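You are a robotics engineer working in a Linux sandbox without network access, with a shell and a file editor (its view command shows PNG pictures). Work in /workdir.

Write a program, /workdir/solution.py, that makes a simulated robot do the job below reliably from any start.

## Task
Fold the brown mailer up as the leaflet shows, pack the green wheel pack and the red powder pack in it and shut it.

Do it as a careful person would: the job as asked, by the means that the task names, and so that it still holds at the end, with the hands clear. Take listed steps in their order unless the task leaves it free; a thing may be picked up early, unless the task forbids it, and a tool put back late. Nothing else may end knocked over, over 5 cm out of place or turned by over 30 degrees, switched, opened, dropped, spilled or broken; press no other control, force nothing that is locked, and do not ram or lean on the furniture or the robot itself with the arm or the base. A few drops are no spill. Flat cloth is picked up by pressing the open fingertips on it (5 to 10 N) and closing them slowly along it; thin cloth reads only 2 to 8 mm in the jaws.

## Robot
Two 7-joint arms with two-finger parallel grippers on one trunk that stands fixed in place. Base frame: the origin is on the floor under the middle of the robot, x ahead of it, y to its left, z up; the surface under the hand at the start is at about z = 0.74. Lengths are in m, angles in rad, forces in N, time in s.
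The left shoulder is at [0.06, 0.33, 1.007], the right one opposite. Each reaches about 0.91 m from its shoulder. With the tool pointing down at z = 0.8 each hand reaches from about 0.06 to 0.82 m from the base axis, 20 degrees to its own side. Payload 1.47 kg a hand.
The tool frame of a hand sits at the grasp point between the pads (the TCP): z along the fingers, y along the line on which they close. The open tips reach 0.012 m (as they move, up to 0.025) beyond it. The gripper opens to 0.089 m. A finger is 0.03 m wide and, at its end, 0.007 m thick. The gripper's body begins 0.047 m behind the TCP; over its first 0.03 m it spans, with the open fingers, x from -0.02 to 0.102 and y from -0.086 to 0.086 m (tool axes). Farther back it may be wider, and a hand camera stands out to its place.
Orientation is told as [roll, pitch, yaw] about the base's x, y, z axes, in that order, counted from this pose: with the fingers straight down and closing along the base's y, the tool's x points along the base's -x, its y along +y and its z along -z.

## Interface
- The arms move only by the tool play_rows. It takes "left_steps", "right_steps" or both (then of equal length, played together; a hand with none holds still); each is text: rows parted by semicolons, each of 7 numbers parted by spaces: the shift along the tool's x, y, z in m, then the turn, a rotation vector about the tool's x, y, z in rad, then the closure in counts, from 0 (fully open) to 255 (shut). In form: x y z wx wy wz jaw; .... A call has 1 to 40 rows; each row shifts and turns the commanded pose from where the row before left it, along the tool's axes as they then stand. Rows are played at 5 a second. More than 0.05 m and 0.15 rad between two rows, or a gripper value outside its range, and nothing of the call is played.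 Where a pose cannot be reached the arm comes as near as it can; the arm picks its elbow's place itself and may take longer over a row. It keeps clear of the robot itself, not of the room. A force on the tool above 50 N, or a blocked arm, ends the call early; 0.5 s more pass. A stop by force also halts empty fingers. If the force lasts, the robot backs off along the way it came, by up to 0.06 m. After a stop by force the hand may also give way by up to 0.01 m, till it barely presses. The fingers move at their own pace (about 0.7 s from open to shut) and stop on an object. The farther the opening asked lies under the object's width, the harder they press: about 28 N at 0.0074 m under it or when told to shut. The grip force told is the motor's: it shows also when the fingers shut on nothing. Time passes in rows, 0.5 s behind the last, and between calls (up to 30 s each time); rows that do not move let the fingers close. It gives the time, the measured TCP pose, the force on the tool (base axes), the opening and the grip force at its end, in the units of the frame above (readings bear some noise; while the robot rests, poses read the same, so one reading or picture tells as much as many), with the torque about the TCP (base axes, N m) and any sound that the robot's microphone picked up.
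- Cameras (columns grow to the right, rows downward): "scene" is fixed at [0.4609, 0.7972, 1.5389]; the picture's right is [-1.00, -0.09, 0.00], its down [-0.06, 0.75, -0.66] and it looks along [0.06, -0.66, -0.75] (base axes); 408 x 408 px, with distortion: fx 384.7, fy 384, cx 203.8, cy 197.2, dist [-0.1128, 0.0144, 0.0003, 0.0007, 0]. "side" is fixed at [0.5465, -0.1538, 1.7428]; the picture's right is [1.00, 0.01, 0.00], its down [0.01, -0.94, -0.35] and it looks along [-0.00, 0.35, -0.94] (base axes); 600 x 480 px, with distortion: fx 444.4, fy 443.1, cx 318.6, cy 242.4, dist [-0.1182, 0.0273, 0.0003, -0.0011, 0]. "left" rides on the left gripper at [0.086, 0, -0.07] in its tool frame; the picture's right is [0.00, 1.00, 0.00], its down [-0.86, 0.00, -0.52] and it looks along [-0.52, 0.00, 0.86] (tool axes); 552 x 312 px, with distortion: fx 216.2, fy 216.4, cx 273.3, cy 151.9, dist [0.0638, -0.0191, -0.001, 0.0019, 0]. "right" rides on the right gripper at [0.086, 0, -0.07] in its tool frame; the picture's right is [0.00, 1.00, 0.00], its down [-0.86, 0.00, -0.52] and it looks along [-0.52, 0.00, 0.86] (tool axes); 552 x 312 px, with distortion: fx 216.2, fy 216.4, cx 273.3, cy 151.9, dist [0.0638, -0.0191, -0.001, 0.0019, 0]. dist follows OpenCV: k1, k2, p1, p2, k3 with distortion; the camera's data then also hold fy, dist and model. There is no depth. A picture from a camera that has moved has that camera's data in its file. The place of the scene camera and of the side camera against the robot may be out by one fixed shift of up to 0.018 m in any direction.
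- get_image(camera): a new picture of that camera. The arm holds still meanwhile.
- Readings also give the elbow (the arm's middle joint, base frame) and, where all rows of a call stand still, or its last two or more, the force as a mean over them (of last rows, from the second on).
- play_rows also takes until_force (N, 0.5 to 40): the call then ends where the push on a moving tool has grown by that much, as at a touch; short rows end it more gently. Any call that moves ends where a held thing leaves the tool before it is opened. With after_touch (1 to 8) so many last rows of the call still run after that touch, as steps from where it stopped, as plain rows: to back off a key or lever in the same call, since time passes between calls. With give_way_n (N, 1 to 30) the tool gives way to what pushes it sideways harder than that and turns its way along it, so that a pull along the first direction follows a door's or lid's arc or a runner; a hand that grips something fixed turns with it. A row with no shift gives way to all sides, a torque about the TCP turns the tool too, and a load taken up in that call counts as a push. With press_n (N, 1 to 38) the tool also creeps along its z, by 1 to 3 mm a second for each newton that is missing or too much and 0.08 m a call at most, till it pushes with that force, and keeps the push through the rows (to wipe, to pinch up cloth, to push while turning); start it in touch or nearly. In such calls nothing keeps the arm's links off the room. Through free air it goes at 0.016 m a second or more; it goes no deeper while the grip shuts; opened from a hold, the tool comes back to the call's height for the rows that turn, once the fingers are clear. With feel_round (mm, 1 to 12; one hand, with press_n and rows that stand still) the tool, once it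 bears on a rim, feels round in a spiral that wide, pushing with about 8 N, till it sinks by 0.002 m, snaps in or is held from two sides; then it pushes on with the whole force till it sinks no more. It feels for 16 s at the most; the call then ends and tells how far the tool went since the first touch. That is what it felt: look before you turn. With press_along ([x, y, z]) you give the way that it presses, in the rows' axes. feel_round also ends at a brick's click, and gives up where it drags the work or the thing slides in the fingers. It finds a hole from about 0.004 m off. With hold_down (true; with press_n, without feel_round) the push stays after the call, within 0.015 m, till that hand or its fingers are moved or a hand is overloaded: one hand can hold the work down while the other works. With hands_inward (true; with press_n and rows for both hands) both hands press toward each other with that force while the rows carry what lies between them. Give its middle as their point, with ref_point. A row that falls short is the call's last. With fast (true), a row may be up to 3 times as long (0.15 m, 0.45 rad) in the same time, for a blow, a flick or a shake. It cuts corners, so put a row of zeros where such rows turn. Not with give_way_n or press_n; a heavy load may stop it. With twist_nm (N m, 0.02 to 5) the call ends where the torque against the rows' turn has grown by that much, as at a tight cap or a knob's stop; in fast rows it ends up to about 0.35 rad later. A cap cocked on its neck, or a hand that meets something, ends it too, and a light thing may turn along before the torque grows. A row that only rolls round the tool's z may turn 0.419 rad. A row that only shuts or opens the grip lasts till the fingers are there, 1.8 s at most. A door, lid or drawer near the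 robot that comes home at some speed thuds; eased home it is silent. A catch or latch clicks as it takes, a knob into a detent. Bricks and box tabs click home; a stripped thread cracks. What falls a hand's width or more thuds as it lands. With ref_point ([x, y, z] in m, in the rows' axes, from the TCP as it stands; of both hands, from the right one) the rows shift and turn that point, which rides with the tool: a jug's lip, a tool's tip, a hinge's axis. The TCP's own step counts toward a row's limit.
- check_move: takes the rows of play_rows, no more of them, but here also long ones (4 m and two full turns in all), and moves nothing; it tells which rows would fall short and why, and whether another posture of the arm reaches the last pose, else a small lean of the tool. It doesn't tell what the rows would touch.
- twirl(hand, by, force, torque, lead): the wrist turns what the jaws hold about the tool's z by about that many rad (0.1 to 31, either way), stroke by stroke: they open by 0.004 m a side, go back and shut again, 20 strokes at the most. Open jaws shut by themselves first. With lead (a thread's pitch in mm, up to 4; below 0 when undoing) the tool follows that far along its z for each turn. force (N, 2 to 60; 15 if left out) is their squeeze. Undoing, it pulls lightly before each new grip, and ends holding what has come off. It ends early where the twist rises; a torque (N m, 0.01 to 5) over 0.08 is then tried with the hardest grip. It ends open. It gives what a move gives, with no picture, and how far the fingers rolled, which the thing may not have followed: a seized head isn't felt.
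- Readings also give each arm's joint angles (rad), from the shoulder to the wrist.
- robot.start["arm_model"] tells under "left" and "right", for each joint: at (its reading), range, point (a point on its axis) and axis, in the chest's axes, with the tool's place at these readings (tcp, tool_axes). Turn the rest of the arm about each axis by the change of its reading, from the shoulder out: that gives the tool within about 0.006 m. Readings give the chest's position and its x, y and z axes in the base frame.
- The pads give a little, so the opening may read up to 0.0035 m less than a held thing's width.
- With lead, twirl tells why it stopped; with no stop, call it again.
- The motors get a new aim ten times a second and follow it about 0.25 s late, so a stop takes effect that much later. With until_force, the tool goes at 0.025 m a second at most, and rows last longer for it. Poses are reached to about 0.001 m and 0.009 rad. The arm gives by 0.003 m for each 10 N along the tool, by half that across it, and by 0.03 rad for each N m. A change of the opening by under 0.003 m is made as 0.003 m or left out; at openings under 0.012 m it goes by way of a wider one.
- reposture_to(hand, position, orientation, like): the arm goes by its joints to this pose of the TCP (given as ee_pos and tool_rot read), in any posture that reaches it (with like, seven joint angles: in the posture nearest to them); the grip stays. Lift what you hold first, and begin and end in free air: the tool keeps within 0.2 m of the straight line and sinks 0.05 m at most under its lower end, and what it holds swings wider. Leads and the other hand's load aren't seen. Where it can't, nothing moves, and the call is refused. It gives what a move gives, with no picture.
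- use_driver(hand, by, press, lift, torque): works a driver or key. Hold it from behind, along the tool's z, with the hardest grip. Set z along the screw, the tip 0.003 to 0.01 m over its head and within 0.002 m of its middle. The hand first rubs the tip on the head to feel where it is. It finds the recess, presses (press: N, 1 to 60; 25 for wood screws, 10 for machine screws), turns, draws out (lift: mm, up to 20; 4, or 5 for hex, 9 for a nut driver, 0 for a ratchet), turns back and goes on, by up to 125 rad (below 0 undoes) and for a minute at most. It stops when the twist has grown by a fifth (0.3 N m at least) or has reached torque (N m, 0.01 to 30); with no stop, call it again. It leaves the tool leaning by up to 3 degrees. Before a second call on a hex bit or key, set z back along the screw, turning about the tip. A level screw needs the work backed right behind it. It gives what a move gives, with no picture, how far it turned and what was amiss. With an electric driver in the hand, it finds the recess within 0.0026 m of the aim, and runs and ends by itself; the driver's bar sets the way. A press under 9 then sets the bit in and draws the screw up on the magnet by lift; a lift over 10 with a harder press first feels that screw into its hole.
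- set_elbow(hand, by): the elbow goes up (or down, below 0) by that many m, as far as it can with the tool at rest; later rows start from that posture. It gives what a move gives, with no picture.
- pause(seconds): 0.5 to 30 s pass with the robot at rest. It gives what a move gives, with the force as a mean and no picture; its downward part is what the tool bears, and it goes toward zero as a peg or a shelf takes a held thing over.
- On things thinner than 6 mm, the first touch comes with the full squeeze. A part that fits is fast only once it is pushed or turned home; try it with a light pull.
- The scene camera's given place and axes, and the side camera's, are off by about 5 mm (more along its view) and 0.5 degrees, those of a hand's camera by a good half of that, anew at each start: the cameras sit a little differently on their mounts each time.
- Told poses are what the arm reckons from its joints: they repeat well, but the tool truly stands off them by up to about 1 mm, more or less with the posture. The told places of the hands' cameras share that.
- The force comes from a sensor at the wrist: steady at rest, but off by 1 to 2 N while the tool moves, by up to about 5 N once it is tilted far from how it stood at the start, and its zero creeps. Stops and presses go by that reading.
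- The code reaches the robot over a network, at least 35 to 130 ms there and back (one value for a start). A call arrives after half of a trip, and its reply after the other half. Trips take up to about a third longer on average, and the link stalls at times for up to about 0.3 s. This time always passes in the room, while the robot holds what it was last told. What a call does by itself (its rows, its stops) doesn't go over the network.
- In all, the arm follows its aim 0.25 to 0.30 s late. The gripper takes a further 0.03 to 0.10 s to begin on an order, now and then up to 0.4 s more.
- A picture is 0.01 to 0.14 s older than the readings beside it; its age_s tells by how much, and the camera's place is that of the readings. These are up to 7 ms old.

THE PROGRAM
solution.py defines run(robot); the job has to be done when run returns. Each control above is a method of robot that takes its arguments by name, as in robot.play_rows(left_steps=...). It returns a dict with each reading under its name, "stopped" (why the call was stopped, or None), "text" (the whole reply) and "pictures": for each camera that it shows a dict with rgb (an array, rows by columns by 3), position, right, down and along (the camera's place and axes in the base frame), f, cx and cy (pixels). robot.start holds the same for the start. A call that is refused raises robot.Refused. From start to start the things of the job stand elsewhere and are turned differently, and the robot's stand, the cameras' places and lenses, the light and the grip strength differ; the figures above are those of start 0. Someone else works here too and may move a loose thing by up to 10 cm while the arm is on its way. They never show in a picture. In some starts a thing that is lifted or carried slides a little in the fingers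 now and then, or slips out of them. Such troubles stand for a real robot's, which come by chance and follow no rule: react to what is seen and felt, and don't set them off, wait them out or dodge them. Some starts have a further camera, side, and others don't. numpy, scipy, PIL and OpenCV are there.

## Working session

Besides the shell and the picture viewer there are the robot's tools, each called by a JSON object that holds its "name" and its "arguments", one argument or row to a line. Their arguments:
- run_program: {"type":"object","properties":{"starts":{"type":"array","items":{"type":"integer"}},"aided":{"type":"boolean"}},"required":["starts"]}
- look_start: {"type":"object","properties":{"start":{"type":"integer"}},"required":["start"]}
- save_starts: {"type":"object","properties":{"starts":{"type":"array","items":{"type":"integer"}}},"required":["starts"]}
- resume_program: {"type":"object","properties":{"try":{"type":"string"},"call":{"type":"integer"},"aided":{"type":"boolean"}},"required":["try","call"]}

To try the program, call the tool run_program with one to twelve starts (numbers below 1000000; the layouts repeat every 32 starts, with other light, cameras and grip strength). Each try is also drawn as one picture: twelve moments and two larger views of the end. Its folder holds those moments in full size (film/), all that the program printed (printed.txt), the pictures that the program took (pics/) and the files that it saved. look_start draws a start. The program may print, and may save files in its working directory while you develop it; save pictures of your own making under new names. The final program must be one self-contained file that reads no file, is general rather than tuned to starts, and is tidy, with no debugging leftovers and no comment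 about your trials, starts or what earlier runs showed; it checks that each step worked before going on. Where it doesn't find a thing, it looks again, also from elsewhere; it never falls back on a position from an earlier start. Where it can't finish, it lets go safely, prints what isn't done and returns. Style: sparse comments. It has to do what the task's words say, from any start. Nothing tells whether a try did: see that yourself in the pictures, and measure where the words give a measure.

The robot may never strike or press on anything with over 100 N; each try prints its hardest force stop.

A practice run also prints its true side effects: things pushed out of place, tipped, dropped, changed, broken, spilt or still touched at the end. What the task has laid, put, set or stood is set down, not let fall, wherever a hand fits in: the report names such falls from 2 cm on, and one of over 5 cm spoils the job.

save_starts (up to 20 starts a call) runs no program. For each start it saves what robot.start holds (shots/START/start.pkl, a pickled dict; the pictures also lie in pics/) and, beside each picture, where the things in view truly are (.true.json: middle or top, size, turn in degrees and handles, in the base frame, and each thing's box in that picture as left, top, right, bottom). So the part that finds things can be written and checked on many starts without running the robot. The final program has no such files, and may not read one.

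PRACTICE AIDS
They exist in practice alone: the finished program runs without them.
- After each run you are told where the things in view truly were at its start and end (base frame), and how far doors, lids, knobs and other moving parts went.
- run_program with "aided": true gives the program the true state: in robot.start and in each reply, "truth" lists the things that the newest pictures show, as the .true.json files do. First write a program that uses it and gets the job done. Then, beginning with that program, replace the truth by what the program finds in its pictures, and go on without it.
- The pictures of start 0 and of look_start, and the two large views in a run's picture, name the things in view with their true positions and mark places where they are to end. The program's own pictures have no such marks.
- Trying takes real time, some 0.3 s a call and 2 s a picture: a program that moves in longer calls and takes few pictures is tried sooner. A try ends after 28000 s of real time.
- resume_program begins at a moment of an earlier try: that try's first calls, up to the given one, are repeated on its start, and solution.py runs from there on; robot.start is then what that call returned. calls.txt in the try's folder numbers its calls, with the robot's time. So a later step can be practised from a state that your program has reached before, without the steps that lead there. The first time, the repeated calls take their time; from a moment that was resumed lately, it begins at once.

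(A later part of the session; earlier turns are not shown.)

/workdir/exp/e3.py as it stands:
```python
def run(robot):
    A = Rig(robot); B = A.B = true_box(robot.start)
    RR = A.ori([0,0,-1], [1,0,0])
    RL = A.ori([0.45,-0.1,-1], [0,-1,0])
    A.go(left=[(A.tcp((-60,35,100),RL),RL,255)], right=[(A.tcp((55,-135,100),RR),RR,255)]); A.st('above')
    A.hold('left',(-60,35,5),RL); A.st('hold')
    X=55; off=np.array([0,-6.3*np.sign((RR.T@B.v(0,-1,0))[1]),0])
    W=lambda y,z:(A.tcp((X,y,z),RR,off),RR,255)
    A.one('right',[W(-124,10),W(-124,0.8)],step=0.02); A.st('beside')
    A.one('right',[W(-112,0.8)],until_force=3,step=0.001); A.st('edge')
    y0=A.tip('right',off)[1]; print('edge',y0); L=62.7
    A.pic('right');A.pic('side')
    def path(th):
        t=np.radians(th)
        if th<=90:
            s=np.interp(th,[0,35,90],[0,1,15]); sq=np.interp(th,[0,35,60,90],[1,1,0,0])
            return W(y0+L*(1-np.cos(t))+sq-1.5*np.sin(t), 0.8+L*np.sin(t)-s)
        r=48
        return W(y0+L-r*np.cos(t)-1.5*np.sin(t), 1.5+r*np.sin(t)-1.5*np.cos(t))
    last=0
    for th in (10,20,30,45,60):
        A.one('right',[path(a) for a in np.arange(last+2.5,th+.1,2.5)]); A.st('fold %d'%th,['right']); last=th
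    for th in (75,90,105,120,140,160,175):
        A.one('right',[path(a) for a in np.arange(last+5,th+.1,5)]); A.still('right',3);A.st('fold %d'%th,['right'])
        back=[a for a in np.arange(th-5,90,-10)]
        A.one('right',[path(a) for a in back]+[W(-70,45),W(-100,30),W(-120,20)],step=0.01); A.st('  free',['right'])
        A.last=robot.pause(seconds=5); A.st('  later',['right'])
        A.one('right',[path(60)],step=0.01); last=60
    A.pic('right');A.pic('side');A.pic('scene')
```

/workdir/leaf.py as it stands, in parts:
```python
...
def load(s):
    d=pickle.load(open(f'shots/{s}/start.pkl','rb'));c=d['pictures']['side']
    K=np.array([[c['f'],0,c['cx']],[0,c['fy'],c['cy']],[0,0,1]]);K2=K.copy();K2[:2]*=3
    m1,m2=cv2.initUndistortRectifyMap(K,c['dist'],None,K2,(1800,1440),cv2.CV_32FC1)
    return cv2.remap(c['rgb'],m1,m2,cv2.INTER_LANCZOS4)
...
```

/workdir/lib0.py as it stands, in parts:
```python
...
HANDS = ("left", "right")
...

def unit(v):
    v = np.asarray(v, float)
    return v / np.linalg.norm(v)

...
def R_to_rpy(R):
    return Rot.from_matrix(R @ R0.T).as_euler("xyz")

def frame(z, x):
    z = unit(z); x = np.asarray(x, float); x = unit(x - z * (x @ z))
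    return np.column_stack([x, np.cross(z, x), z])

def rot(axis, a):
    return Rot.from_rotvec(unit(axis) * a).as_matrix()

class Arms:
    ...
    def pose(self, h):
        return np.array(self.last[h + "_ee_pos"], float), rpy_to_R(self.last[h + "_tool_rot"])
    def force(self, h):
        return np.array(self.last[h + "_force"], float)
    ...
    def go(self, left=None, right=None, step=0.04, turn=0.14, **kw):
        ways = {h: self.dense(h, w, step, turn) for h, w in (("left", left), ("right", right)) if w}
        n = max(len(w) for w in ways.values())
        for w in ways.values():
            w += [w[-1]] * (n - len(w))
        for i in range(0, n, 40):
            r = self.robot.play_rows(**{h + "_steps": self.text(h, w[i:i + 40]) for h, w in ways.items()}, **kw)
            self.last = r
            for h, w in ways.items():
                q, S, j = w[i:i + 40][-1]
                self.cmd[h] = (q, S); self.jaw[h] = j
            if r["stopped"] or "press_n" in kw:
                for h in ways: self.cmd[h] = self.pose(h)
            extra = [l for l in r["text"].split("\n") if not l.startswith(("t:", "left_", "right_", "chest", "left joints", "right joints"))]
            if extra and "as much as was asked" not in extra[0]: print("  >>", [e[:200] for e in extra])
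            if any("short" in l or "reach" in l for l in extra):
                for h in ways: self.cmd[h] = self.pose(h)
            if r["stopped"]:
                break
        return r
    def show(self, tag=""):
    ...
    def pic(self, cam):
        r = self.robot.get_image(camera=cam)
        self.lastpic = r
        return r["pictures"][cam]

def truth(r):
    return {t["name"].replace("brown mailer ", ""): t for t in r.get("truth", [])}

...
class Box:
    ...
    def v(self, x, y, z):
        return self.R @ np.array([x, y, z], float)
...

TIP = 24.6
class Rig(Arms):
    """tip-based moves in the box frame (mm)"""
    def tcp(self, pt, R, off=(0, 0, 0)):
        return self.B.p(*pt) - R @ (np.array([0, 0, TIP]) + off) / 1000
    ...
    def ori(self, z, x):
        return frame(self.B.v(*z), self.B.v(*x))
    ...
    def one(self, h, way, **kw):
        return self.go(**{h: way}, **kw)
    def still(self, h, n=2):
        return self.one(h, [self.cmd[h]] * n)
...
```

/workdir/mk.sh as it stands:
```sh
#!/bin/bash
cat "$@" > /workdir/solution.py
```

```bash
cd /workdir; cat > last.sh <<'E'
#!/bin/bash
ls -d /workdir/runs/*/ | sort -V | tail -1
E
chmod +x last.sh; cut -c1-170 $(./last.sh)printed.txt
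```

```text
  >> ['right hand out of reach, approached as far as the arm can: row 12 (row 12: joint 7 at its end (1 is at the shoulder); short by 0.015 m and 0.105 rad)']
above      t=4 l[-59.9  34.3  99.8] F[ 0.  -0.3  0. ] r[  72.3 -132.6  128.9] F[-0.1  0.1  0.1] | M[0.496, 0.01, 0.741] y-77.0 t0 
hold       t=8 l[-59.1  36.5   4.1] F[-2.8 -5.1 14.6] r[  71.8 -132.3  129.6] F[ 0.2 -0.   0.1] | M[0.496, 0.01, 0.742] y-77.0 t0 
  >> ['right hand out of reach, approached as far as the arm can: row 1 (row 1: joint 2, 7 at its end (1 is at the shoulder); short by 0.013 m and 0.035 rad)']
beside     t=9 l[-59.   36.6   4.1] F[-2.9 -4.8 14.8] r[  71.1 -133.5  125.6] F[-0.1 -0.2  0. ] | M[0.496, 0.01, 0.742] y-77.0 t0 
edge       t=38 l[-58.2  38.1   4.2] F[-2.6 -3.5 15.8] ERR1.7 r[  71.3 -152.3   12.6] F[ 0.1  0.1 -0.1] ERR37.2 | M[0.497, 0.009, 0.742] y-77.0 t0 
edge -146.2480288051767
fold 10    t=39 r[  61.  -182.7   26. ] F[ 0.1  0.1 -0.1] ERR33.7 | M[0.497, 0.009, 0.742] y-77.0 t0 
fold 20    t=41 r[  60.3 -179.2   36.2] F[ 0.2 -0.  -0.1] ERR32.8 | M[0.497, 0.009, 0.742] y-77.0 t0 
fold 30    t=42 r[  61.7 -174.7   45.3] F[-0.1  0.  -0.1] ERR32.7 | M[0.497, 0.009, 0.742] y-77.0 t0 
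fold 45    t=44 r[  63.4 -164.9   55.8] F[-0.1 -0.2  0.1] ERR32.5 | M[0.497, 0.009, 0.742] y-77.0 t0 
fold 60    t=46 r[  66.  -152.7   60.7] F[-0.  -0.1  0. ] ERR32.7 | M[0.497, 0.009, 0.742] y-77.0 t0 
fold 75    t=48 r[  69.6 -138.    62.6] F[0.  0.1 0.1] ERR34.0 | M[0.497, 0.009, 0.742] y-77.0 t0 
  >> ['right hand out of reach, approached as far as the arm can: row 1 (row 1: joint 7 at its end (1 is at the shoulder); short by 0.008 m and 0.0 rad)']
  free     t=49 r[  69.6 -138.    62.6] F[0.1 0.1 0.2] | M[0.497, 0.009, 0.742] y-77.0 t0 
  later    t=54 r[  69.6 -138.    62.6] F[0.  0.2 0.1] | M[0.498, 0.009, 0.742] y-77.0 t0 
  >> ['right hand out of reach, approached as far as the arm can: row 1 (row 1: joint 7 at its end (1 is at the shoulder); short by 0.008 m and 0.087 rad)']
  >> ['right hand out of reach, approached as far as the arm can: row 1 (row 1: joint 7 at its end (1 is at the shoulder); short by 0.009 m and 0.087 rad)']
fold 90    t=57 r[  69.6 -138.    62.6] F[-0.1  0.2 -0.1] | M[0.498, 0.009, 0.742] y-77.0 t0 
  >> ['right hand out of reach, approached as far as the arm can: row 1 (row 1: joint 2, 7 at its end (1 is at the shoulder); short by 0.009 m and 0.035 rad)']
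  free     t=58 r[  68.9 -137.4   62.8] F[ 0.1 -0.1 -0.4] | M[0.498, 0.009, 0.742] y-77.0 t0 
  later    t=63 r[  68.9 -138.    62.9] F[-0.1  0.1  0. ] | M[0.498, 0.009, 0.742] y-77.0 t0 
  >> ['right hand out of reach, approached as far as the arm can: row 1 (row 1: joint 2, 7 at its end (1 is at the shoulder); short by 0.008 m and 0.087 rad)']
  >> ['right hand out of reach, approached as far as the arm can: row 1 (row 1: joint 2, 7 at its end (1 is at the shoulder); short by 0.009 m and 0.087 rad)']
fold 105   t=66 r[  68.2 -138.8   62.8] F[-0.2  0.1 -0.2] | M[0.498, 0.009, 0.742] y-77.0 t0 
  >> ['right hand out of reach, approached as far as the arm can: row 1 (row 1: joint 2, 7 at its end (1 is at the shoulder); short by 0.01 m and 0.052 rad)']
  free     t=67 r[  68.2 -138.8   62.8] F[ 0.   0.1 -0.2] | M[0.498, 0.009, 0.742] y-77.0 t0 
  later    t=72 r[  68.2 -138.8   62.8] F[ 0.   0.  -0.3] | M[0.498, 0.009, 0.742] y-77.0 t0 
  >> ['right hand out of reach, approached as far as the arm can: row 1 (row 1: joint 2, 7 at its end (1 is at the shoulder); short by 0.008 m and 0.087 rad)']
  >> ['right hand out of reach, approached as far as the arm can: row 1 (row 1: joint 2, 7 at its end (1 is at the shoulder); short by 0.009 m and 0.087 rad)']
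fold 120   t=75 r[  66.7 -139.3   63.3] F[-0.2  0.   0. ] | M[0.498, 0.009, 0.742] y-77.0 t0 
  >> ['right hand out of reach, approached as far as the arm can: row 1 (row 1: joint 7 at its end (1 is at the shoulder); short by 0.009 m and 0.035 rad)']
  free     t=76 r[  66.4 -138.8   61.2] F[-0.   0.4  0.2] | M[0.498, 0.009, 0.742] y-77.0 t0 
  later    t=82 r[  66.3 -138.7   61.4] F[-0.4  0.2  0.1] | M[0.498, 0.009, 0.742] y-77.0 t0 
  >> ['right hand out of reach, approached as far as the arm can: row 1 (row 1: joint 7 at its end (1 is at the shoulder); short by 0.007 m and 0.087 rad)']
  >> ['right hand out of reach, approached as far as the arm can: row 1 (row 1: joint 7 at its end (1 is at the shoulder); short by 0.008 m and 0.087 rad)']
fold 140   t=84 r[  66.3 -138.7   61.4] F[-0.2  0.3  0.2] | M[0.498, 0.009, 0.742] y-77.0 t0 
  >> ['right hand out of reach, approached as far as the arm can: row 1 (row 1: joint 7 at its end (1 is at the shoulder); short by 0.009 m and 0.035 rad)']
  free     t=85 r[  66.3 -138.7   61.4] F[-0.2  0.4  0. ] | M[0.498, 0.009, 0.742] y-77.0 t0 
  later    t=91 r[  66.3 -138.7   61.4] F[-0.1  0.2  0. ] | M[0.498, 0.009, 0.742] y-77.0 t0 
  >> ['right hand out of reach, approached as far as the arm can: row 1 (row 1: joint 7 at its end (1 is at the shoulder); short by 0.007 m and 0.087 rad)']
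  >> ['right hand out of reach, approached as far as the arm can: row 1 (row 1: joint 7 at its end (1 is at the shoulder); short by 0.008 m and 0.087 rad)']
fold 160   t=93 r[  66.3 -138.7   61.4] F[-0.2  0.4  0.1] | M[0.498, 0.009, 0.742] y-77.0 t0 
  >> ['right hand out of reach, approached as far as the arm can: row 1 (row 1: joint 7 at its end (1 is at the shoulder); short by 0.01 m and 0.035 rad)']
  free     t=94 r[  66.3 -138.7   61.4] F[-0.2  0.4  0. ] | M[0.498, 0.009, 0.742] y-77.0 t0 
  later    t=100 r[  66.3 -138.7   61.4] F[-0.1  0.4  0. ] | M[0.498, 0.009, 0.742] y-77.0 t0 
  >> ['right hand out of reach, approached as far as the arm can: row 1 (row 1: joint 7 at its end (1 is at the shoulder); short by 0.007 m and 0.087 rad)']
  >> ['right hand out of reach, approached as far as the arm can: row 1 (row 1: joint 7 at its end (1 is at the shoulder); short by 0.008 m and 0.087 rad)']
fold 175   t=102 r[  66.3 -138.7   61.4] F[-0.   0.3  0. ] | M[0.498, 0.009, 0.742] y-77.0 t0 
  >> ['right hand out of reach, approached as far as the arm can: row 1 (row 1: joint 7 at its end (1 is at the shoulder); short by 0.01 m and 0.017 rad)']
  free     t=103 r[  66.3 -138.7   61.4] F[-0.2  0.1  0. ] | M[0.498, 0.009, 0.742] y-77.0 t0 
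  later    t=109 r[  66.3 -138.7   61.4] F[-0.1  0.4 -0.1] | M[0.498, 0.009, 0.742] y-77.0 t0 
  >> ['right hand out of reach, approached as far as the arm can: row 1 (row 1: joint 7 at its end (1 is at the shoulder); short by 0.007 m and 0.087 rad)']
```

```bash
cd /workdir; cat > kin.py <<'E'
class Kin:
    def __init__(self, start, h):
        m = start["arm_model"][h]
        self.at = np.array(m["at"]); self.rng = np.array(m["range"])
        self.pt = np.array(m["point"]) + start["chest position"]; self.ax = np.array([unit(a) for a in m["axis"]])
        self.p0 = np.array(m["tcp"]) + start["chest position"]
        self.R0 = Rot.from_matrix(np.array(m["tool_axes"]).T).as_matrix()
    def fk(self, q):
        R = np.eye(3); t = np.zeros(3); P = []; X = []
        for a, c, d in zip(self.ax, self.pt, q - self.at):
            P.append(R @ c + t); X.append(R @ a)
            S = cv2.Rodrigues(a * d)[0]
            t = t + R @ (c - S @ c); R = R @ S
        return R @ self.p0 + t, R @ self.R0, np.array(P), np.array(X)
    def ik(self, p, R, q, n=60):
        q = np.array(q, float)
        for _ in range(n):
            a, S, P, X = self.fk(q)
            e = np.r_[p - a, 0.3 * cv2.Rodrigues(R @ S.T)[0].ravel()]
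            if np.linalg.norm(e) < 1e-4: break
            J = np.vstack([np.cross(X, a - P).T, 0.3 * X.T])
            dq = J.T @ np.linalg.solve(J @ J.T + 1e-4 * np.eye(6), e)
            q = np.clip(q + dq * min(1, 0.25 / np.abs(dq).max()), self.rng[:, 0], self.rng[:, 1])
        return q, np.linalg.norm(e)
E
cat > t1.py <<'E'
exec(open('lib0.py').read()); exec(open('kin.py').read())
st=pickle.load(open('shots/16/start.pkl','rb'))
K=Kin(st,'right')
q=K.at.copy(); print(q, K.fk(q)[0], st['right_ee_pos'])
for s in range(0,32,3):
    d=pickle.load(open(f'shots/{s}/start.pkl','rb')); print(s,d['left_joint angles'],d['right_joint angles'])
for yaw in range(180,-181,-45):
    R=frame([0,0,-1],[np.cos(np.radians(yaw)),np.sin(np.radians(yaw)),0])
    q,e=K.ik(np.array([0.5,-0.05,0.78]),R,q,200); print(yaw,q,round(e,4))
E
python3 t1.py
python3 - <<'E'
s=open('/workdir/lib0.py').read()
s=s.replace('''            if any("short" in l or "reach" in l for l in extra):
                for h in ways: self.cmd[h] = self.pose(h)
''','''            if any("short" in l or "reach" in l for l in extra):
                for h in ways: self.cmd[h] = self.pose(h)
                print([r[h + "_joint angles"] for h in HANDS])
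                raise RuntimeError("short")
''')
s=s.replace('''def unit(v):''','''_log = open("log.txt", "w") if os.path.exists(".link") else None
_print = print
def print(*a, **k):
    _print(*a, file=_log, flush=True, **k)

def unit(v):''',1)
open('/workdir/lib0.py','w').write(s)
E
```

```text
[ 1.4294 -0.504  -0.8217  2.0296 -0.3641  1.4774 -2.4323] [ 0.4223 -0.1894  1.0744] [0.4223, -0.1893, 1.0742]
0 [-0.969, -0.365, 0.735, 2.229, 0.257, 1.201, 2.782] [0.648, -0.147, 0.063, 1.911, 0.01, 1.374, -2.433]
3 [1.18, -0.463, -0.654, 2.044, -0.276, 1.478, -2.538] [0.532, -0.079, 0.002, 1.951, 0.0, 1.269, -2.608]
6 [0.686, -0.269, -0.243, 2.014, -0.065, 1.389, -2.677] [1.417, -0.501, -0.866, 2.176, -0.387, 1.325, -2.426]
9 [0.661, -0.367, -0.269, 2.131, -0.098, 1.365, -2.712] [0.4, -0.033, 0.077, 1.899, 0.002, 1.274, -2.665]
12 [0.864, -0.262, -0.19, 2.049, -0.051, 1.351, -2.449] [1.3, -0.75, -0.716, 2.142, -0.466, 1.606, -2.426]
15 [0.084, 0.058, 0.387, 1.937, -0.023, 1.152, -2.66] [-0.965, -0.641, 0.04, 2.37, 0.024, 1.41, 2.211]
18 [1.857, -0.855, -1.443, 1.854, -0.852, 1.48, -2.557] [-0.824, -0.646, 0.101, 2.454, 0.063, 1.33, 2.382]
21 [1.232, -0.7, -0.925, 2.229, -0.548, 1.41, -2.602] [0.637, -0.122, -0.126, 1.929, -0.016, 1.333, -2.621]
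24 [1.421, -0.845, -0.778, 2.178, -0.557, 1.627, -2.335] [0.71, -0.223, -0.037, 2.009, -0.009, 1.354, -2.466]
27 [0.611, -0.487, -0.281, 2.171, -0.131, 1.443, -2.763] [0.634, -0.12, -0.129, 2.061, -0.017, 1.201, -2.63]
30 [0.675, -0.267, -0.255, 2.215, -0.07, 1.187, -2.683] [1.459, -0.326, -0.918, 2.173, -0.279, 1.185, -2.47]
180 [ 1.3167  0.6212 -0.8036  1.9993  0.6326  0.7879 -3.0028] 0.0
135 [ 1.4234  0.7037 -0.9354  1.9852  0.7645  0.8519 -2.2981] 0.0
90 [ 1.5083  0.7985 -1.0522  1.971   0.8897  0.9288 -1.5841] 0.0
45 [ 1.5707  0.8969 -1.1509  1.9584  1.0009  1.0114 -0.8563] 0.0
0 [ 1.6142  0.991  -1.2321  1.9485  1.0949  1.0925 -0.1143] 0.0
-45 [ 1.6437  1.0763 -1.2982  1.9411  1.1726  1.1674  0.6397] 0.0
-90 [ 1.6635  1.1513 -1.3522  1.9357  1.2365  1.2342  1.4026] 0.0
-135 [ 1.6768  1.2162 -1.3965  1.9317  1.2891  1.2925  2.1722] 0.0
-180 [ 1.6854  1.272  -1.4332  1.9287  1.3328  1.343   2.9463] 0.0
```

```bash
cd /workdir; cat >> kin.py <<'E'
    def solve(self, p, R, j7=None):
        """natural posture: elbow up, joint 3 near zero"""
        best = None
        d = p - self.pt[0]
        az = np.arctan2(d[1], d[0]) * np.sign(self.ax[0][2])
        for s7 in ((-2, 0, 2) if j7 is None else (j7,)):
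            q = np.array([az, 0.2, 0, 1.7, 0, 1.2, s7])
            for _ in range(6):
                q[2] *= 0.3
                q, e = self.ik(p, R, q, 40)
            c = e * 1000 + abs(q[6]) * 0.1 + abs(q[2]) + 0.3 * abs(q[4])
            if best is None or c < best[0]: best = (c, q, e)
        return best[1], best[2]

def posture(A, h, p, R, j7=None):
    q, e = Kin(A.robot.start if "arm_model" in A.robot.start else START, h).solve(p, R, j7)
    r = A.robot.reposture_to(hand=h, position=[float(v) for v in p], orientation=[float(v) for v in R_to_rpy(R)], like=[float(v) for v in q])
    A.last = r; A.cmd[h] = (np.array(p), R)
    print("posture", h, np.round(q, 2), round(e, 4), "got", r[h + "_joint angles"], r["stopped"])
START = pickle.load(open("/workdir/shots/16/start.pkl", "rb"))
E
python3 - <<'E'
s=open('/workdir/exp/e3.py').read()
s=s.replace("    A.go(left=[(A.tcp((-60,35,100)","    posture(A,'right',A.tcp((120,-100,200),RR),RR)\n    A.go(left=[(A.tcp((-60,35,100)")
open('/workdir/exp/e3.py','w').write(s)
E
./mk.sh lib0.py kin.py exp/e3.py
```

```text
(no output)
```

{"name": "run_program", "arguments": {
  "starts": [16],
  "aided": true
}}

```text
start 16: the program ran to its end; ended at 129 s after 52 calls; force stops 0; side effects: ml box is still touched; picture: runs/006_start16/film.png
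truly, at the start (base frame, m): brown mailer middle [0.496, 0.01, 0.741], turned -77.0 degrees; green wheel pack middle [0.481, 0.347, 0.75], turned 61.0 degrees; brown mailer inside top [0.499, 0.011, 0.743], turned -77.0 degrees; red powder pack middle [0.504, -0.293, 0.749], turned -54.0 degrees; brown mailer left inner wall middle [0.454, 0.189, 0.741], turned to 0.0 degrees (shut 90.0, open 0.0); brown mailer left wall top middle [0.462, 0.156, 0.741], turned to 0.0 degrees (shut 90.0, open 0.0); brown mailer left outer wall middle [0.47, 0.122, 0.741], turned to -0.0 degrees (shut 90.0, open 0.0); brown mailer left back ear middle [0.554, 0.13, 0.741], turned to 0.0 degrees (shut 90.0, open 0.0); brown mailer left front ear middle [0.39, 0.092, 0.741], turned to -0.0 degrees (shut 90.0, open 0.0); brown mailer left lid wing middle [0.639, 0.141, 0.741], turned to 0.0 degrees (shut 90.0, open 0.0); brown mailer back wall middle [0.579, 0.029, 0.741], turned to -0.0 degrees (shut 90.0, open 0.0); brown mailer front wall middle [0.413, -0.01, 0.741], turned to 0.0 degrees (shut 90.0, open 0.0); brown mailer right front ear middle [0.437, -0.11, 0.741], turned to -0.0 degrees (shut 90.0, open 0.0); brown mailer right inner wall middle [0.537, -0.17, 0.741], turned to 0.0 degrees (shut 90.0, open 0.0); brown mailer right wall top middle [0.529, -0.136, 0.741], turned to 0.0 degrees (shut 90.0, open 0.0); brown mailer right outer wall middle [0.522, -0.102, 0.741], turned to -0.0 degrees (shut 90.0, open 0.0)
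truly, at the end (base frame, m): brown mailer middle [0.498, 0.009, 0.742], turned -77.0 degrees; green wheel pack middle [0.481, 0.347, 0.75], turned 61.0 degrees; brown mailer inside top [0.502, 0.01, 0.743], turned -77.0 degrees; red powder pack middle [0.504, -0.293, 0.749], turned -54.0 degrees; brown mailer left back ear middle [0.557, 0.128, 0.742], turned to 0.1 degrees (shut 90.0, open 0.0); brown mailer left outer wall middle [0.473, 0.121, 0.742], turned to 0.0 degrees (shut 90.0, open 0.0); brown mailer right front ear middle [0.438, -0.111, 0.742], turned to -0.0 degrees (shut 90.0, open 0.0); brown mailer front wall middle [0.415, -0.01, 0.742], turned to -0.0 degrees (shut 90.0, open 0.0); brown mailer back wall middle [0.581, 0.027, 0.741], turned to 0.0 degrees (shut 90.0, open 0.0); brown mailer left wall top middle [0.465, 0.155, 0.742], turned to -0.0 degrees (shut 90.0, open 0.0); brown mailer left inner wall middle [0.458, 0.188, 0.742], turned to -0.0 degrees (shut 90.0, open 0.0); brown mailer left front ear middle [0.393, 0.092, 0.742], turned to 0.0 degrees (shut 90.0, open 0.0); brown mailer right outer wall middle [0.523, -0.103, 0.742], turned to -0.0 degrees (shut 90.0, open 0.0); brown mailer left lid wing middle [0.643, 0.139, 0.741], turned to 0.0 degrees (shut 90.0, open 0.0); brown mailer right wall top middle [0.531, -0.138, 0.742], turned to -0.0 degrees (shut 90.0, open 0.0); brown mailer lid middle [0.663, 0.046, 0.742], turned to -0.0 degrees (shut 90.0, open 0.0)
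truly, parts that move: brown mailer left inner wall turns from 90 (shut) to 0 (open) degrees: 0 at the start, 0 to 0 on the way, -0 at the end; brown mailer left wall top turns from 90 (shut) to 0 (open) degrees: 0 at the start, 0 to 0 on the way, -0 at the end; brown mailer left outer wall turns from 90 (shut) to 0 (open) degrees: -0 at the start, -0 to -0 on the way, 0 at the end; brown mailer left back ear turns from 90 (shut) to 0 (open) degrees: 0 at the start, 0 to 0.1 on the way, 0.1 at the end; brown mailer left front ear turns from 90 (shut) to 0 (open) degrees: -0 at the start, -0 to -0 on the way, 0 at the end; brown mailer left lid wing turns from 90 (shut) to 0 (open) degrees: 0 at the start, 0 to 0 on the way, 0 at the end; brown mailer back wall turns from 90 (shut) to 0 (open) degrees: -0 at the start, -0 to -0 on the way, 0 at the end; brown mailer front wall turns from 90 (shut) to 0 (open) degrees: 0 at the start, 0 to 0 on the way, -0 at the end
```

```bash
cd /workdir; cut -c1-170 $(./last.sh)log.txt
```

```text
posture right [ 0.5  -0.17  0.    2.23  0.    1.08  1.85] 0.0 got [0.527, -0.166, -0.024, 2.227, -0.005, 1.082, 1.845] None
above      t=8 l[-59.5  34.7  99.1] F[ 0.1 -0.  -0.3] r[  55.3 -135.6  100.2] F[-0.3 -0.   0. ] | M[0.496, 0.01, 0.741] y-77.0 t0 
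hold       t=12 l[-58.8  35.8   4.1] F[-3.9 -5.3 16.3] r[  55.3 -135.9  100.5] F[-0.2 -0.3 -0.1] | M[0.496, 0.009, 0.742] y-77.0 t0 
beside     t=14 l[-58.8  36.    4.2] F[-3.  -4.4 14.7] r[  55.8 -131.3    0.9] F[-0.2 -0.3  0. ] | M[0.497, 0.009, 0.742] y-77.0 t0 
edge       t=17 l[-58.6  36.1   4.2] F[-2.8 -4.1 14.2] r[  55.2 -121.6    2.2] F[0.3 0.8 1.5] | M[0.497, 0.009, 0.742] y-77.0 t0 
edge -115.27076588874958
fold 10    t=18 r[  55.3 -120.4   10.5] F[-0.  -0.2 -0.1] | M[0.497, 0.009, 0.742] y-77.0 t0 
fold 20    t=20 r[  55.3 -118.5   20.9] F[ 0.1 -0.2 -0.2] | M[0.497, 0.009, 0.742] y-77.0 t0 
fold 30    t=21 r[  55.5 -114.7   29.8] F[-0.1 -0.2  0. ] ERR2.3 | M[0.497, 0.009, 0.742] y-77.0 t0 
fold 45    t=23 r[  55.1 -105.1   40.6] F[ 0.   0.  -0.1] ERR1.7 | M[0.497, 0.009, 0.742] y-77.0 t0 
fold 60    t=25 r[ 55.6 -92.6  46.7] F[-0.4 -0.2  0. ] | M[0.497, 0.009, 0.742] y-77.0 t0 
fold 75    t=27 r[ 55.1 -78.   48.9] F[-0.2 -0.1  0. ] ERR1.9 | M[0.497, 0.009, 0.742] y-77.0 t0 
  free     t=29 r[  55.1 -128.2   19.1] F[-0.  -0.1 -0.4] ERR2.1 | M[0.497, 0.009, 0.742] y-77.0 t0 
  later    t=35 r[  55. -128.   19.] F[0.  0.2 0. ] ERR1.9 | M[0.497, 0.009, 0.742] y-77.0 t0 
fold 90    t=39 r[ 55.5 -61.8  47.2] F[-0.  -0.1 -0.1] ERR1.9 | M[0.497, 0.009, 0.742] y-77.0 t0 
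  free     t=42 r[  55.2 -127.6   18.9] F[-0.2  0.  -0.3] ERR1.7 | M[0.497, 0.009, 0.742] y-77.0 t0 
  later    t=47 r[  55.4 -127.5   18.9] F[-0.3  0.1  0. ] ERR1.6 | M[0.497, 0.009, 0.742] y-77.0 t0 
fold 105   t=52 r[ 55.8 -49.   46.7] F[-0.1  0.1  0.1] ERR2.0 | M[0.497, 0.009, 0.742] y-77.0 t0 
  free     t=55 r[  55.2 -126.8   18.4] F[0.  0.1 0. ] ERR1.7 | M[0.497, 0.009, 0.742] y-77.0 t0 
  later    t=61 r[  55.3 -127.    18.4] F[ 0.1 -0.1 -0.1] ERR1.8 | M[0.497, 0.009, 0.742] y-77.0 t0 
fold 120   t=67 r[ 55.6 -36.8  41.6] F[-0.  -0.2  0. ] ERR2.4 | M[0.497, 0.009, 0.742] y-77.0 t0 
  free     t=70 r[  55.1 -127.    18.4] F[-0.2 -0.1 -0.2] ERR1.7 | M[0.498, 0.009, 0.742] y-77.0 t0 
  later    t=75 r[  55.4 -126.8   18.3] F[-0.2 -0.1 -0.2] ERR1.8 | M[0.498, 0.009, 0.742] y-77.0 t0 
fold 140   t=82 r[ 55.7 -23.7  31.3] F[-0.2 -0.1  0. ] ERR2.4 | M[0.498, 0.009, 0.742] y-77.0 t0 
  free     t=86 r[  55.  -126.9   17.7] F[-0.1  0.  -0.2] ERR2.4 | M[0.498, 0.009, 0.742] y-77.0 t0 
  later    t=91 r[  55.3 -127.    17.7] F[-0.2  0.   0. ] ERR2.4 | M[0.498, 0.009, 0.742] y-77.0 t0 
fold 160   t=99 r[ 55.4 -14.8  16.9] F[ 0.2 -0.   0. ] ERR2.5 | M[0.498, 0.009, 0.742] y-77.0 t0 
  free     t=103 r[  55.  -126.3   17. ] F[ 0.1  0.1 -0.1] ERR3.0 | M[0.498, 0.009, 0.742] y-77.0 t0 
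  later    t=109 r[  55.2 -126.1   17. ] F[ 0.   0.1 -0.2] ERR3.0 | M[0.498, 0.009, 0.742] y-77.0 t0 
fold 175   t=118 r[ 55.3 -11.4   4.6] F[ 0.2 -0.  -0.2] ERR2.6 | M[0.498, 0.009, 0.742] y-77.0 t0 
  free     t=122 r[  55.3 -126.5   17.8] F[-0.1  0.1  0. ] ERR2.2 | M[0.498, 0.009, 0.742] y-77.0 t0 
  later    t=127 r[  55.5 -126.3   17.7] F[-0.1  0.   0.1] ERR2.3 | M[0.498, 0.009, 0.742] y-77.0 t0 
```

```bash
cd /workdir; cat > exp/e4.py <<'E'
def run(robot):
    A = Rig(robot); B = A.B = Box(0.55,-0.45,0)
    h='right'
    RR = A.ori([0,0,-1], [1,0,0])
    A.go(left=[(np.array([0.4,0.4,1.0]),None)])
    posture(A,h,A.tcp((0,0,150),RR),RR)
    A.one(h,[(A.tcp((0,0,30),RR),RR,255)]);A.still(h,3)
    def raw(s,tag):
        A.last=robot.play_rows(right_steps=s); print(tag,A.last['right_ee_pos'],A.last['right_tool_rot'],A.last['right_force'])
    for i in range(4): raw("0 0 0 0 0 0 255","zero")
    for i in range(4):
        raw("0.02 0 0 0 0 0 255;0.02 0 0 0 0 0 255","out"); raw("-0.02 0 0 0 0 0 255;-0.02 0 0 0 0 0 255","back")
    for i in range(4): raw("0 0.0003 0 0 0 0 255","small")
    A.cmd[h]=A.pose(h)
    A.one(h,[(A.tcp((0,0,5),RR),RR,255)])
    A.one(h,[(A.tcp((0,0,-5),RR),RR,255)],until_force=2,step=0.001); print('touch',A.last['right_ee_pos'],A.last['right_force'])
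    for i in range(4): raw("0 0 0.001 0 0 0 255","push")
    for i in range(3): raw("0 0 0 0 0 0 255","zero")
    for i in range(4): raw("0 0 -0.001 0 0 0 255","pull")
    A.cmd[h]=A.pose(h)
    for ax,angs in ((0,(0,3,6,10,15,22,30,45,55,-6,-15,-30)),(1,(0,3,6,10,20,30,45,60,-10,-30))):
        for a in angs:
            R=RR@rot(np.eye(3)[ax],np.radians(-a))
            A.cmd[h]=A.pose(h)
            A.one(h,[(A.tcp((0,0,25),A.cmd[h][1]),None,255),(A.tcp((0,0,25),R),R,255),(A.tcp((0,0,3+14*abs(np.sin(np.radians(a)))),R),R,255)],step=0.02)
            A.one(h,[(A.tcp((0,0,-5),R),R,255)],until_force=2,step=0.001)
            p,S=A.pose(h)
            print('ax',ax,a,'n',np.round(S.T@[0,0,-1],4),'h %.2f'%((p[2]-0.74)*1000),A.last['right_force'])
E
./mk.sh lib0.py kin.py exp/e4.py
```

```text
(no output)
```

{"name": "run_program", "arguments": {
  "starts": [16]
}}

```text
start 16: the program crashed; ended at 104 s after 72 calls; force stops 0; side effects: none; picture: runs/007_start16/film.png
truly, at the start (base frame, m): brown mailer middle [0.496, 0.01, 0.741], turned -77.0 degrees; green wheel pack middle [0.481, 0.347, 0.75], turned 61.0 degrees; brown mailer inside top [0.499, 0.011, 0.743], turned -77.0 degrees; red powder pack middle [0.504, -0.293, 0.749], turned -54.0 degrees; brown mailer left inner wall middle [0.454, 0.189, 0.741], turned to 0.0 degrees (shut 90.0, open 0.0); brown mailer left wall top middle [0.462, 0.156, 0.741], turned to 0.0 degrees (shut 90.0, open 0.0); brown mailer left outer wall middle [0.47, 0.122, 0.741], turned to -0.0 degrees (shut 90.0, open 0.0); brown mailer left back ear middle [0.554, 0.13, 0.741], turned to 0.0 degrees (shut 90.0, open 0.0); brown mailer left front ear middle [0.39, 0.092, 0.741], turned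 to -0.0 degrees (shut 90.0, open 0.0); brown mailer left lid wing middle [0.639, 0.141, 0.741], turned to 0.0 degrees (shut 90.0, open 0.0); brown mailer back wall middle [0.579, 0.029, 0.741], turned to -0.0 degrees (shut 90.0, open 0.0); brown mailer front wall middle [0.413, -0.01, 0.741], turned to 0.0 degrees (shut 90.0, open 0.0); brown mailer right front ear middle [0.437, -0.11, 0.741], turned to -0.0 degrees (shut 90.0, open 0.0); brown mailer right inner wall middle [0.537, -0.17, 0.741], turned to 0.0 degrees (shut 90.0, open 0.0); brown mailer right wall top middle [0.529, -0.136, 0.741], turned to 0.0 degrees (shut 90.0, open 0.0); brown mailer right outer wall middle [0.522, -0.102, 0.741], turned to -0.0 degrees (shut 90.0, open 0.0)
truly, at the end (base frame, m): brown mailer middle [0.496, 0.01, 0.741], turned -77.0 degrees; green wheel pack middle [0.481, 0.347, 0.75], turned 61.0 degrees; brown mailer inside top [0.499, 0.011, 0.743], turned -77.0 degrees; red powder pack middle [0.504, -0.293, 0.749], turned -54.0 degrees; brown mailer right inner wall middle [0.537, -0.17, 0.741], turned to 0.0 degrees (shut 90.0, open 0.0); brown mailer right wall top middle [0.529, -0.136, 0.741], turned to 0.0 degrees (shut 90.0, open 0.0); brown mailer left inner wall middle [0.454, 0.189, 0.741], turned to 0.0 degrees (shut 90.0, open 0.0); brown mailer right outer wall middle [0.522, -0.102, 0.741], turned to -0.0 degrees (shut 90.0, open 0.0); brown mailer left wall top middle [0.462, 0.156, 0.741], turned to 0.0 degrees (shut 90.0, open 0.0); brown mailer right front ear middle [0.437, -0.11, 0.741], turned to -0.0 degrees (shut 90.0, open 0.0); brown mailer right back ear middle [0.601, -0.072, 0.741], turned to 0.0 degrees (shut 90.0, open 0.0); brown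 mailer left outer wall middle [0.47, 0.122, 0.741], turned to -0.0 degrees (shut 90.0, open 0.0); brown mailer left front ear middle [0.39, 0.092, 0.741], turned to -0.0 degrees (shut 90.0, open 0.0); brown mailer left back ear middle [0.554, 0.13, 0.741], turned to 0.0 degrees (shut 90.0, open 0.0); brown mailer right lid wing middle [0.682, -0.045, 0.741], turned to 0.0 degrees (shut 90.0, open 0.0); brown mailer left lid wing middle [0.639, 0.141, 0.741], turned to 0.0 degrees (shut 90.0, open 0.0)
truly, parts that move: brown mailer left inner wall turns from 90 (shut) to 0 (open) degrees: 0 at the start, 0 to 0 on the way, 0 at the end; brown mailer left wall top turns from 90 (shut) to 0 (open) degrees: 0 at the start, 0 to 0 on the way, 0 at the end; brown mailer left outer wall turns from 90 (shut) to 0 (open) degrees: -0 at the start, -0 to -0 on the way, -0 at the end; brown mailer left back ear turns from 90 (shut) to 0 (open) degrees: 0 at the start, 0 to 0 on the way, 0 at the end; brown mailer left front ear turns from 90 (shut) to 0 (open) degrees: -0 at the start, -0 to -0 on the way, -0 at the end; brown mailer left lid wing turns from 90 (shut) to 0 (open) degrees: 0 at the start, 0 to 0 on the way, 0 at the end; brown mailer back wall turns from 90 (shut) to 0 (open) degrees: -0 at the start, -0 to -0 on the way, -0 at the end; brown mailer front wall turns from 90 (shut) to 0 (open) degrees: 0 at the start, 0 to 0 on the way, 0 at the end
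Traceback (most recent call last):
  File "solution.py", line 214, in run
    A.one(h,[(A.tcp((0,0,25),A.cmd[h][1]),None,255),(A.tcp((0,0,25),R),R,255),(A.tcp((0,0,3+14*abs(np.sin(np.radians(a)))),R),R,255)],step=0.02)
    ~~~~~^^^^^^^^^^^^^^^^^^^^^^^^^^^^^^^^^^^^^^^^^^^^^^^^^^^^^^^^^^^^^^^^^^^^^^^^^^^^^^^^^^^^^^^^^^^^^^^^^^^^^^^^^^^^^^^^^^^^^^^^^^^^^^^^^^^^^^^
  File "solution.py", line 139, in one
    return self.go(**{h: way}, **kw)
           ~~~~~~~^^^^^^^^^^^^^^^^^^
  File "solution.py", line 76, in go
    raise RuntimeError("short")
RuntimeError: short
```

```bash
cd /workdir; cut -c1-170 $(./last.sh)log.txt
```

```text
posture right [-0.24  0.17  0.    1.99 -0.    0.98 -0.24] 0.0 got [-0.23, 0.166, -0.012, 1.995, 0.002, 0.977, -0.241] None
zero [0.5498, -0.4502, 0.7943] [0.002, 0.003, 3.14] [-0.1, -0.1, -0.1]
zero [0.5498, -0.4503, 0.7943] [0.002, 0.003, 3.14] [-0.2, -0.2, -0.1]
zero [0.5498, -0.4502, 0.7943] [0.002, 0.003, 3.14] [-0.2, 0.0, -0.2]
zero [0.5498, -0.4502, 0.7943] [0.002, 0.003, 3.14] [-0.1, -0.1, -0.3]
out [0.5896, -0.4492, 0.7939] [0.002, 0.0, 3.142] [-0.2, 0.0, 0.0]
back [0.5496, -0.4502, 0.7947] [0.001, 0.005, 3.14] [-0.1, -0.4, 0.1]
out [0.5899, -0.4502, 0.7938] [0.002, 0.0, 3.142] [0.1, -0.2, 0.1]
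back [0.5502, -0.4503, 0.7946] [0.002, 0.005, 3.14] [-0.2, 0.2, 0.1]
out [0.59, -0.4499, 0.7941] [0.002, 0.0, 3.142] [0.0, -0.1, 0.0]
back [0.5498, -0.4496, 0.7945] [0.002, 0.005, 3.14] [-0.1, 0.0, 0.0]
out [0.5904, -0.4494, 0.7941] [0.002, 0.0, 3.142] [-0.1, 0.0, 0.0]
back [0.55, -0.4503, 0.7948] [0.002, 0.005, 3.14] [-0.3, -0.1, 0.0]
small [0.5498, -0.4501, 0.7947] [0.002, 0.004, 3.14] [-0.2, 0.0, -0.1]
small [0.5499, -0.45, 0.7947] [0.002, 0.004, 3.14] [-0.3, 0.0, -0.2]
small [0.5499, -0.45, 0.7947] [0.002, 0.004, 3.14] [-0.3, 0.2, 0.0]
small [0.5502, -0.4517, 0.7944] [0.001, 0.002, 3.139] [-0.1, 0.0, -0.1]
touch [0.5498, -0.4491, 0.7642] [-0.1, 0.2, 0.1]
push [0.55, -0.4492, 0.7641] [-0.002, -0.002, 3.142] [-0.3, 0.1, 1.9]
push [0.55, -0.4492, 0.7641] [-0.002, -0.002, 3.142] [-1.9, 0.6, 4.5]
push [0.55, -0.4492, 0.764] [-0.002, -0.002, 3.142] [-2.9, 0.8, 6.5]
push [0.55, -0.4492, 0.764] [-0.002, -0.002, 3.142] [-3.7, 0.9, 8.5]
zero [0.55, -0.4492, 0.764] [-0.002, -0.002, 3.142] [-3.7, 1.1, 8.6]
zero [0.55, -0.4492, 0.764] [-0.002, -0.002, 3.142] [-3.7, 1.0, 8.8]
zero [0.55, -0.4492, 0.764] [-0.002, -0.002, 3.142] [-3.8, 0.9, 8.7]
pull [0.55, -0.4492, 0.764] [-0.002, -0.002, 3.142] [-2.8, 0.7, 6.6]
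pull [0.55, -0.4492, 0.7641] [-0.002, -0.002, 3.142] [-1.6, 0.5, 4.4]
pull [0.55, -0.4492, 0.7641] [-0.002, -0.002, 3.142] [-0.6, 0.4, 2.9]
pull [0.5498, -0.4492, 0.7641] [-0.002, -0.004, 3.142] [-0.2, 0.1, 0.8]
ax 0 0 n [0.    0.002 1.   ] h 24.20 [0.0, 0.0, 0.2]
ax 0 3 n [-0.004  -0.054   0.9985] h 24.40 [0.3, 0.0, 0.3]
ax 0 6 n [ 0.002  -0.1078  0.9942] h 24.40 [0.5, 0.0, 0.1]
ax 0 10 n [-0.     -0.1702  0.9854] h 24.50 [0.3, 0.2, 0.1]
ax 0 15 n [-0.002  -0.2609  0.9654] h 24.20 [0.5, 0.1, 0.0]
ax 0 22 n [ 0.003  -0.3709  0.9287] h 24.20 [0.6, 0.2, -0.3]
ax 0 30 n [ 0.     -0.5003  0.8658] h 23.40 [0.9, -0.1, -0.6]
ax 0 45 n [-0.005  -0.7082  0.706 ] h 20.60 [1.5, -0.3, -1.3]
ax 0 55 n [ 0.003  -0.818   0.5752] h 19.80 [1.9, -0.4, -1.2]
ax 0 -6 n [0.     0.0998 0.995 ] h 24.30 [-0.4, 0.0, 0.2]
ax 0 -15 n [-0.      0.2638  0.9646] h 24.20 [-0.6, -0.3, 0.5]
ax 0 -30 n [0.002  0.4969 0.8678] h 23.10 [-0.9, -0.2, 0.7]
ax 1 0 n [0.    0.001 1.   ] h 24.20 [-0.1, 0.0, 0.3]
ax 1 3 n [ 0.049  -0.003   0.9988] h 25.00 [0.0, 0.2, 0.2]
ax 1 6 n [0.1028 0.007  0.9947] h 25.50 [0.0, 0.0, 0.4]
ax 1 10 n [ 0.18   -0.0049  0.9837] h 26.50 [-0.1, 0.0, 0.6]
ax 1 20 n [0.341  0.0019 0.9401] h 27.80 [0.0, -0.3, 0.8]
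ax 1 30 n [ 0.4969 -0.0061  0.8678] h 28.50 [0.8, -0.5, 1.2]
ax 1 45 n [0.7096 0.0035 0.7045] h 27.60 [1.4, -1.1, 1.6]
  >> ['right hand out of reach, approached as far as the arm can: row 2 (row 2: the arm is stretched; short by 0.002 m and 0.087 rad)']
[[0.988, -0.819, -0.901, 2.325, -0.616, 1.433, -2.768], [-0.145, 1.326, -0.068, 0.532, -0.086, 2.096, -0.204]]
```

```bash
cd /workdir; python3 - <<'E'
s=open('/workdir/lib0.py').read()
s=s.replace("TIP = 24.6","TIP = 24.2")
s=s.replace('''            if r["stopped"] or "press_n" in kw:
                for h in ways: self.cmd[h] = self.pose(h)
''','''            if r["stopped"] or "press_n" in kw:
                for h in ways: self.cmd[h] = self.pose(h)
            else:
                for h in ways:
                    if np.linalg.norm(self.force(h)) < 1.5:
                        p, R = self.pose(h); q, S = self.cmd[h]
                        self.cmd[h] = (q + 0.4 * (p - q), S @ Rot.from_rotvec(0.3 * Rot.from_matrix(S.T @ R).as_rotvec()).as_matrix())
''')
open('/workdir/lib0.py','w').write(s)
s=open('/workdir/exp/e3.py').read()
s=s.replace("RR = A.ori([0,0,-1], [1,0,0])","RR = A.ori([0,-0.015,-1], [0,1,0])")
s=s.replace("off=np.array([0,-6.3*np.sign((RR.T@B.v(0,-1,0))[1]),0])","off=np.array([15,0,0])")
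s=s.replace("W(-124,0.8)","W(-124,0.3)").replace("W(-112,0.8)","W(-112,0.3)").replace("0.8+L","0.3+L")
s=s.replace("(55,-135,100)","(55,-145,100)")
s=s.replace("A.st('fold %d'%th,['right']); last=th","A.st('fold %d'%th,['right']); last=th\n    assert truth(A.last)['front wall']['now']>30")
s=s.replace("A.pic('right');A.pic('side')\n","A.pic('right');A.pic('side');A.pic('scene')\n")
open('/workdir/exp/e3.py','w').write(s)
E
./mk.sh lib0.py kin.py exp/e3.py
```

```text
(no output)
```

{"name": "run_program", "arguments": {
  "starts": [16],
  "aided": true
}}

```text
start 16: the program crashed; ended at 22 s after 15 calls; force stops 0; side effects: ml box is still touched; picture: runs/008_start16/film.png
truly, at the start (base frame, m): brown mailer middle [0.496, 0.01, 0.741], turned -77.0 degrees; green wheel pack middle [0.481, 0.347, 0.75], turned 61.0 degrees; brown mailer inside top [0.499, 0.011, 0.743], turned -77.0 degrees; red powder pack middle [0.504, -0.293, 0.749], turned -54.0 degrees; brown mailer left inner wall middle [0.454, 0.189, 0.741], turned to 0.0 degrees (shut 90.0, open 0.0); brown mailer left wall top middle [0.462, 0.156, 0.741], turned to 0.0 degrees (shut 90.0, open 0.0); brown mailer left outer wall middle [0.47, 0.122, 0.741], turned to -0.0 degrees (shut 90.0, open 0.0); brown mailer left back ear middle [0.554, 0.13, 0.741], turned to 0.0 degrees (shut 90.0, open 0.0); brown mailer left front ear middle [0.39, 0.092, 0.741], turned to -0.0 degrees (shut 90.0, open 0.0); brown mailer left lid wing middle [0.639, 0.141, 0.741], turned to 0.0 degrees (shut 90.0, open 0.0); brown mailer back wall middle [0.579, 0.029, 0.741], turned to -0.0 degrees (shut 90.0, open 0.0); brown mailer front wall middle [0.413, -0.01, 0.741], turned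 to 0.0 degrees (shut 90.0, open 0.0); brown mailer right front ear middle [0.437, -0.11, 0.741], turned to -0.0 degrees (shut 90.0, open 0.0); brown mailer right inner wall middle [0.537, -0.17, 0.741], turned to 0.0 degrees (shut 90.0, open 0.0); brown mailer right wall top middle [0.529, -0.136, 0.741], turned to 0.0 degrees (shut 90.0, open 0.0); brown mailer right outer wall middle [0.522, -0.102, 0.741], turned to -0.0 degrees (shut 90.0, open 0.0)
truly, at the end (base frame, m): brown mailer middle [0.497, 0.009, 0.742], turned -77.0 degrees; green wheel pack middle [0.481, 0.347, 0.75], turned 61.0 degrees; brown mailer inside top [0.501, 0.01, 0.743], turned -77.0 degrees; red powder pack middle [0.504, -0.293, 0.749], turned -54.0 degrees; brown mailer left back ear middle [0.556, 0.129, 0.741], turned to 0.0 degrees (shut 90.0, open 0.0); brown mailer left outer wall middle [0.471, 0.121, 0.742], turned to 0.0 degrees (shut 90.0, open 0.0); brown mailer right front ear middle [0.438, -0.111, 0.742], turned to -0.0 degrees (shut 90.0, open 0.0); brown mailer back wall middle [0.58, 0.028, 0.741], turned to 0.0 degrees (shut 90.0, open 0.0); brown mailer front wall middle [0.414, -0.01, 0.742], turned to -0.0 degrees (shut 90.0, open 0.0); brown mailer left wall top middle [0.464, 0.155, 0.742], turned to -0.0 degrees (shut 90.0, open 0.0); brown mailer left inner wall middle [0.456, 0.189, 0.742], turned to -0.0 degrees (shut 90.0, open 0.0); brown mailer left front ear middle [0.392, 0.092, 0.742], turned to -0.0 degrees (shut 90.0, open 0.0); brown mailer left lid wing middle [0.641, 0.14, 0.742], turned to 0.0 degrees (shut 90.0, open 0.0); brown mailer right outer wall middle [0.523, -0.103, 0.742], turned to 0.0 degrees (shut 90.0, open 0.0); brown mailer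 lid middle [0.662, 0.047, 0.742], turned to -0.0 degrees (shut 90.0, open 0.0); brown mailer right wall top middle [0.53, -0.137, 0.742], turned to -0.0 degrees (shut 90.0, open 0.0)
truly, parts that move: brown mailer left inner wall turns from 90 (shut) to 0 (open) degrees: 0 at the start, 0 to 0 on the way, -0 at the end; brown mailer left wall top turns from 90 (shut) to 0 (open) degrees: 0 at the start, 0 to 0 on the way, -0 at the end; brown mailer left outer wall turns from 90 (shut) to 0 (open) degrees: -0 at the start, -0 to -0 on the way, 0 at the end; brown mailer left back ear turns from 90 (shut) to 0 (open) degrees: 0 at the start, 0 to 0 on the way, 0 at the end; brown mailer left front ear turns from 90 (shut) to 0 (open) degrees: -0 at the start, -0 to -0 on the way, -0 at the end; brown mailer left lid wing turns from 90 (shut) to 0 (open) degrees: 0 at the start, 0 to 0 on the way, 0 at the end; brown mailer back wall turns from 90 (shut) to 0 (open) degrees: -0 at the start, -0 to -0 on the way, 0 at the end; brown mailer front wall turns from 90 (shut) to 0 (open) degrees: 0 at the start, 0 to 0 on the way, -0 at the end
Traceback (most recent call last):
  File "solution.py", line 218, in run
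    assert truth(A.last)['front wall']['now']>30
           ^^^^^^^^^^^^^^^^^^^^^^^^^^^^^^^^^^^^^
AssertionError
```

```bash
cd /workdir; cut -c1-170 $(./last.sh)log.txt
```

```text
posture right [ 0.5  -0.16 -0.    2.22  0.    1.1   0.27] 0.0 got [0.567, -0.157, -0.065, 2.217, -0.009, 1.098, 0.284] None
above      t=6 l[-59.8  34.2 100.1] F[ 0.3 -0.2  0. ] r[  55.3 -145.2   99.9] F[-0.  -0.1 -0.1] | M[0.496, 0.01, 0.741] y-77.0 t0 
hold       t=10 l[-59.1  36.1   4.5] F[-2.8 -5.  14.9] r[  55.2 -145.6  100. ] F[0. 0. 0.] | M[0.497, 0.009, 0.742] y-77.0 t0 
beside     t=12 l[-59.1  36.2   4.5] F[-2.6 -4.8 14.8] r[  55.7 -139.6    0.8] F[-0.  -0.2 -0.2] | M[0.497, 0.009, 0.742] y-77.0 t0 
edge       t=15 l[-59.   36.4   4.5] F[-2.3 -4.4 14.6] r[  54.5 -133.     0.4] F[-0.1 -0.2  0. ] | M[0.497, 0.009, 0.742] y-77.0 t0 
edge -117.95870127514766
fold 10    t=16 r[  55.3 -131.5   11.4] F[ 0.1 -0.2 -0.2] | M[0.497, 0.009, 0.742] y-77.0 t0 
fold 20    t=18 r[  55.3 -128.7   21.1] F[ 0.  -0.3 -0.1] | M[0.497, 0.009, 0.742] y-77.0 t0 
fold 30    t=19 r[  55.  -123.6   31.1] F[-0.1 -0.3 -0.1] | M[0.497, 0.009, 0.742] y-77.0 t0 
fold 45    t=21 r[  55.6 -114.5   41.4] F[-0.1  0.  -0.1] | M[0.497, 0.009, 0.742] y-77.0 t0 
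fold 60    t=22 r[  54.7 -103.1   47.1] F[-0.  -0.2  0. ] | M[0.497, 0.009, 0.742] y-77.0 t0 
```

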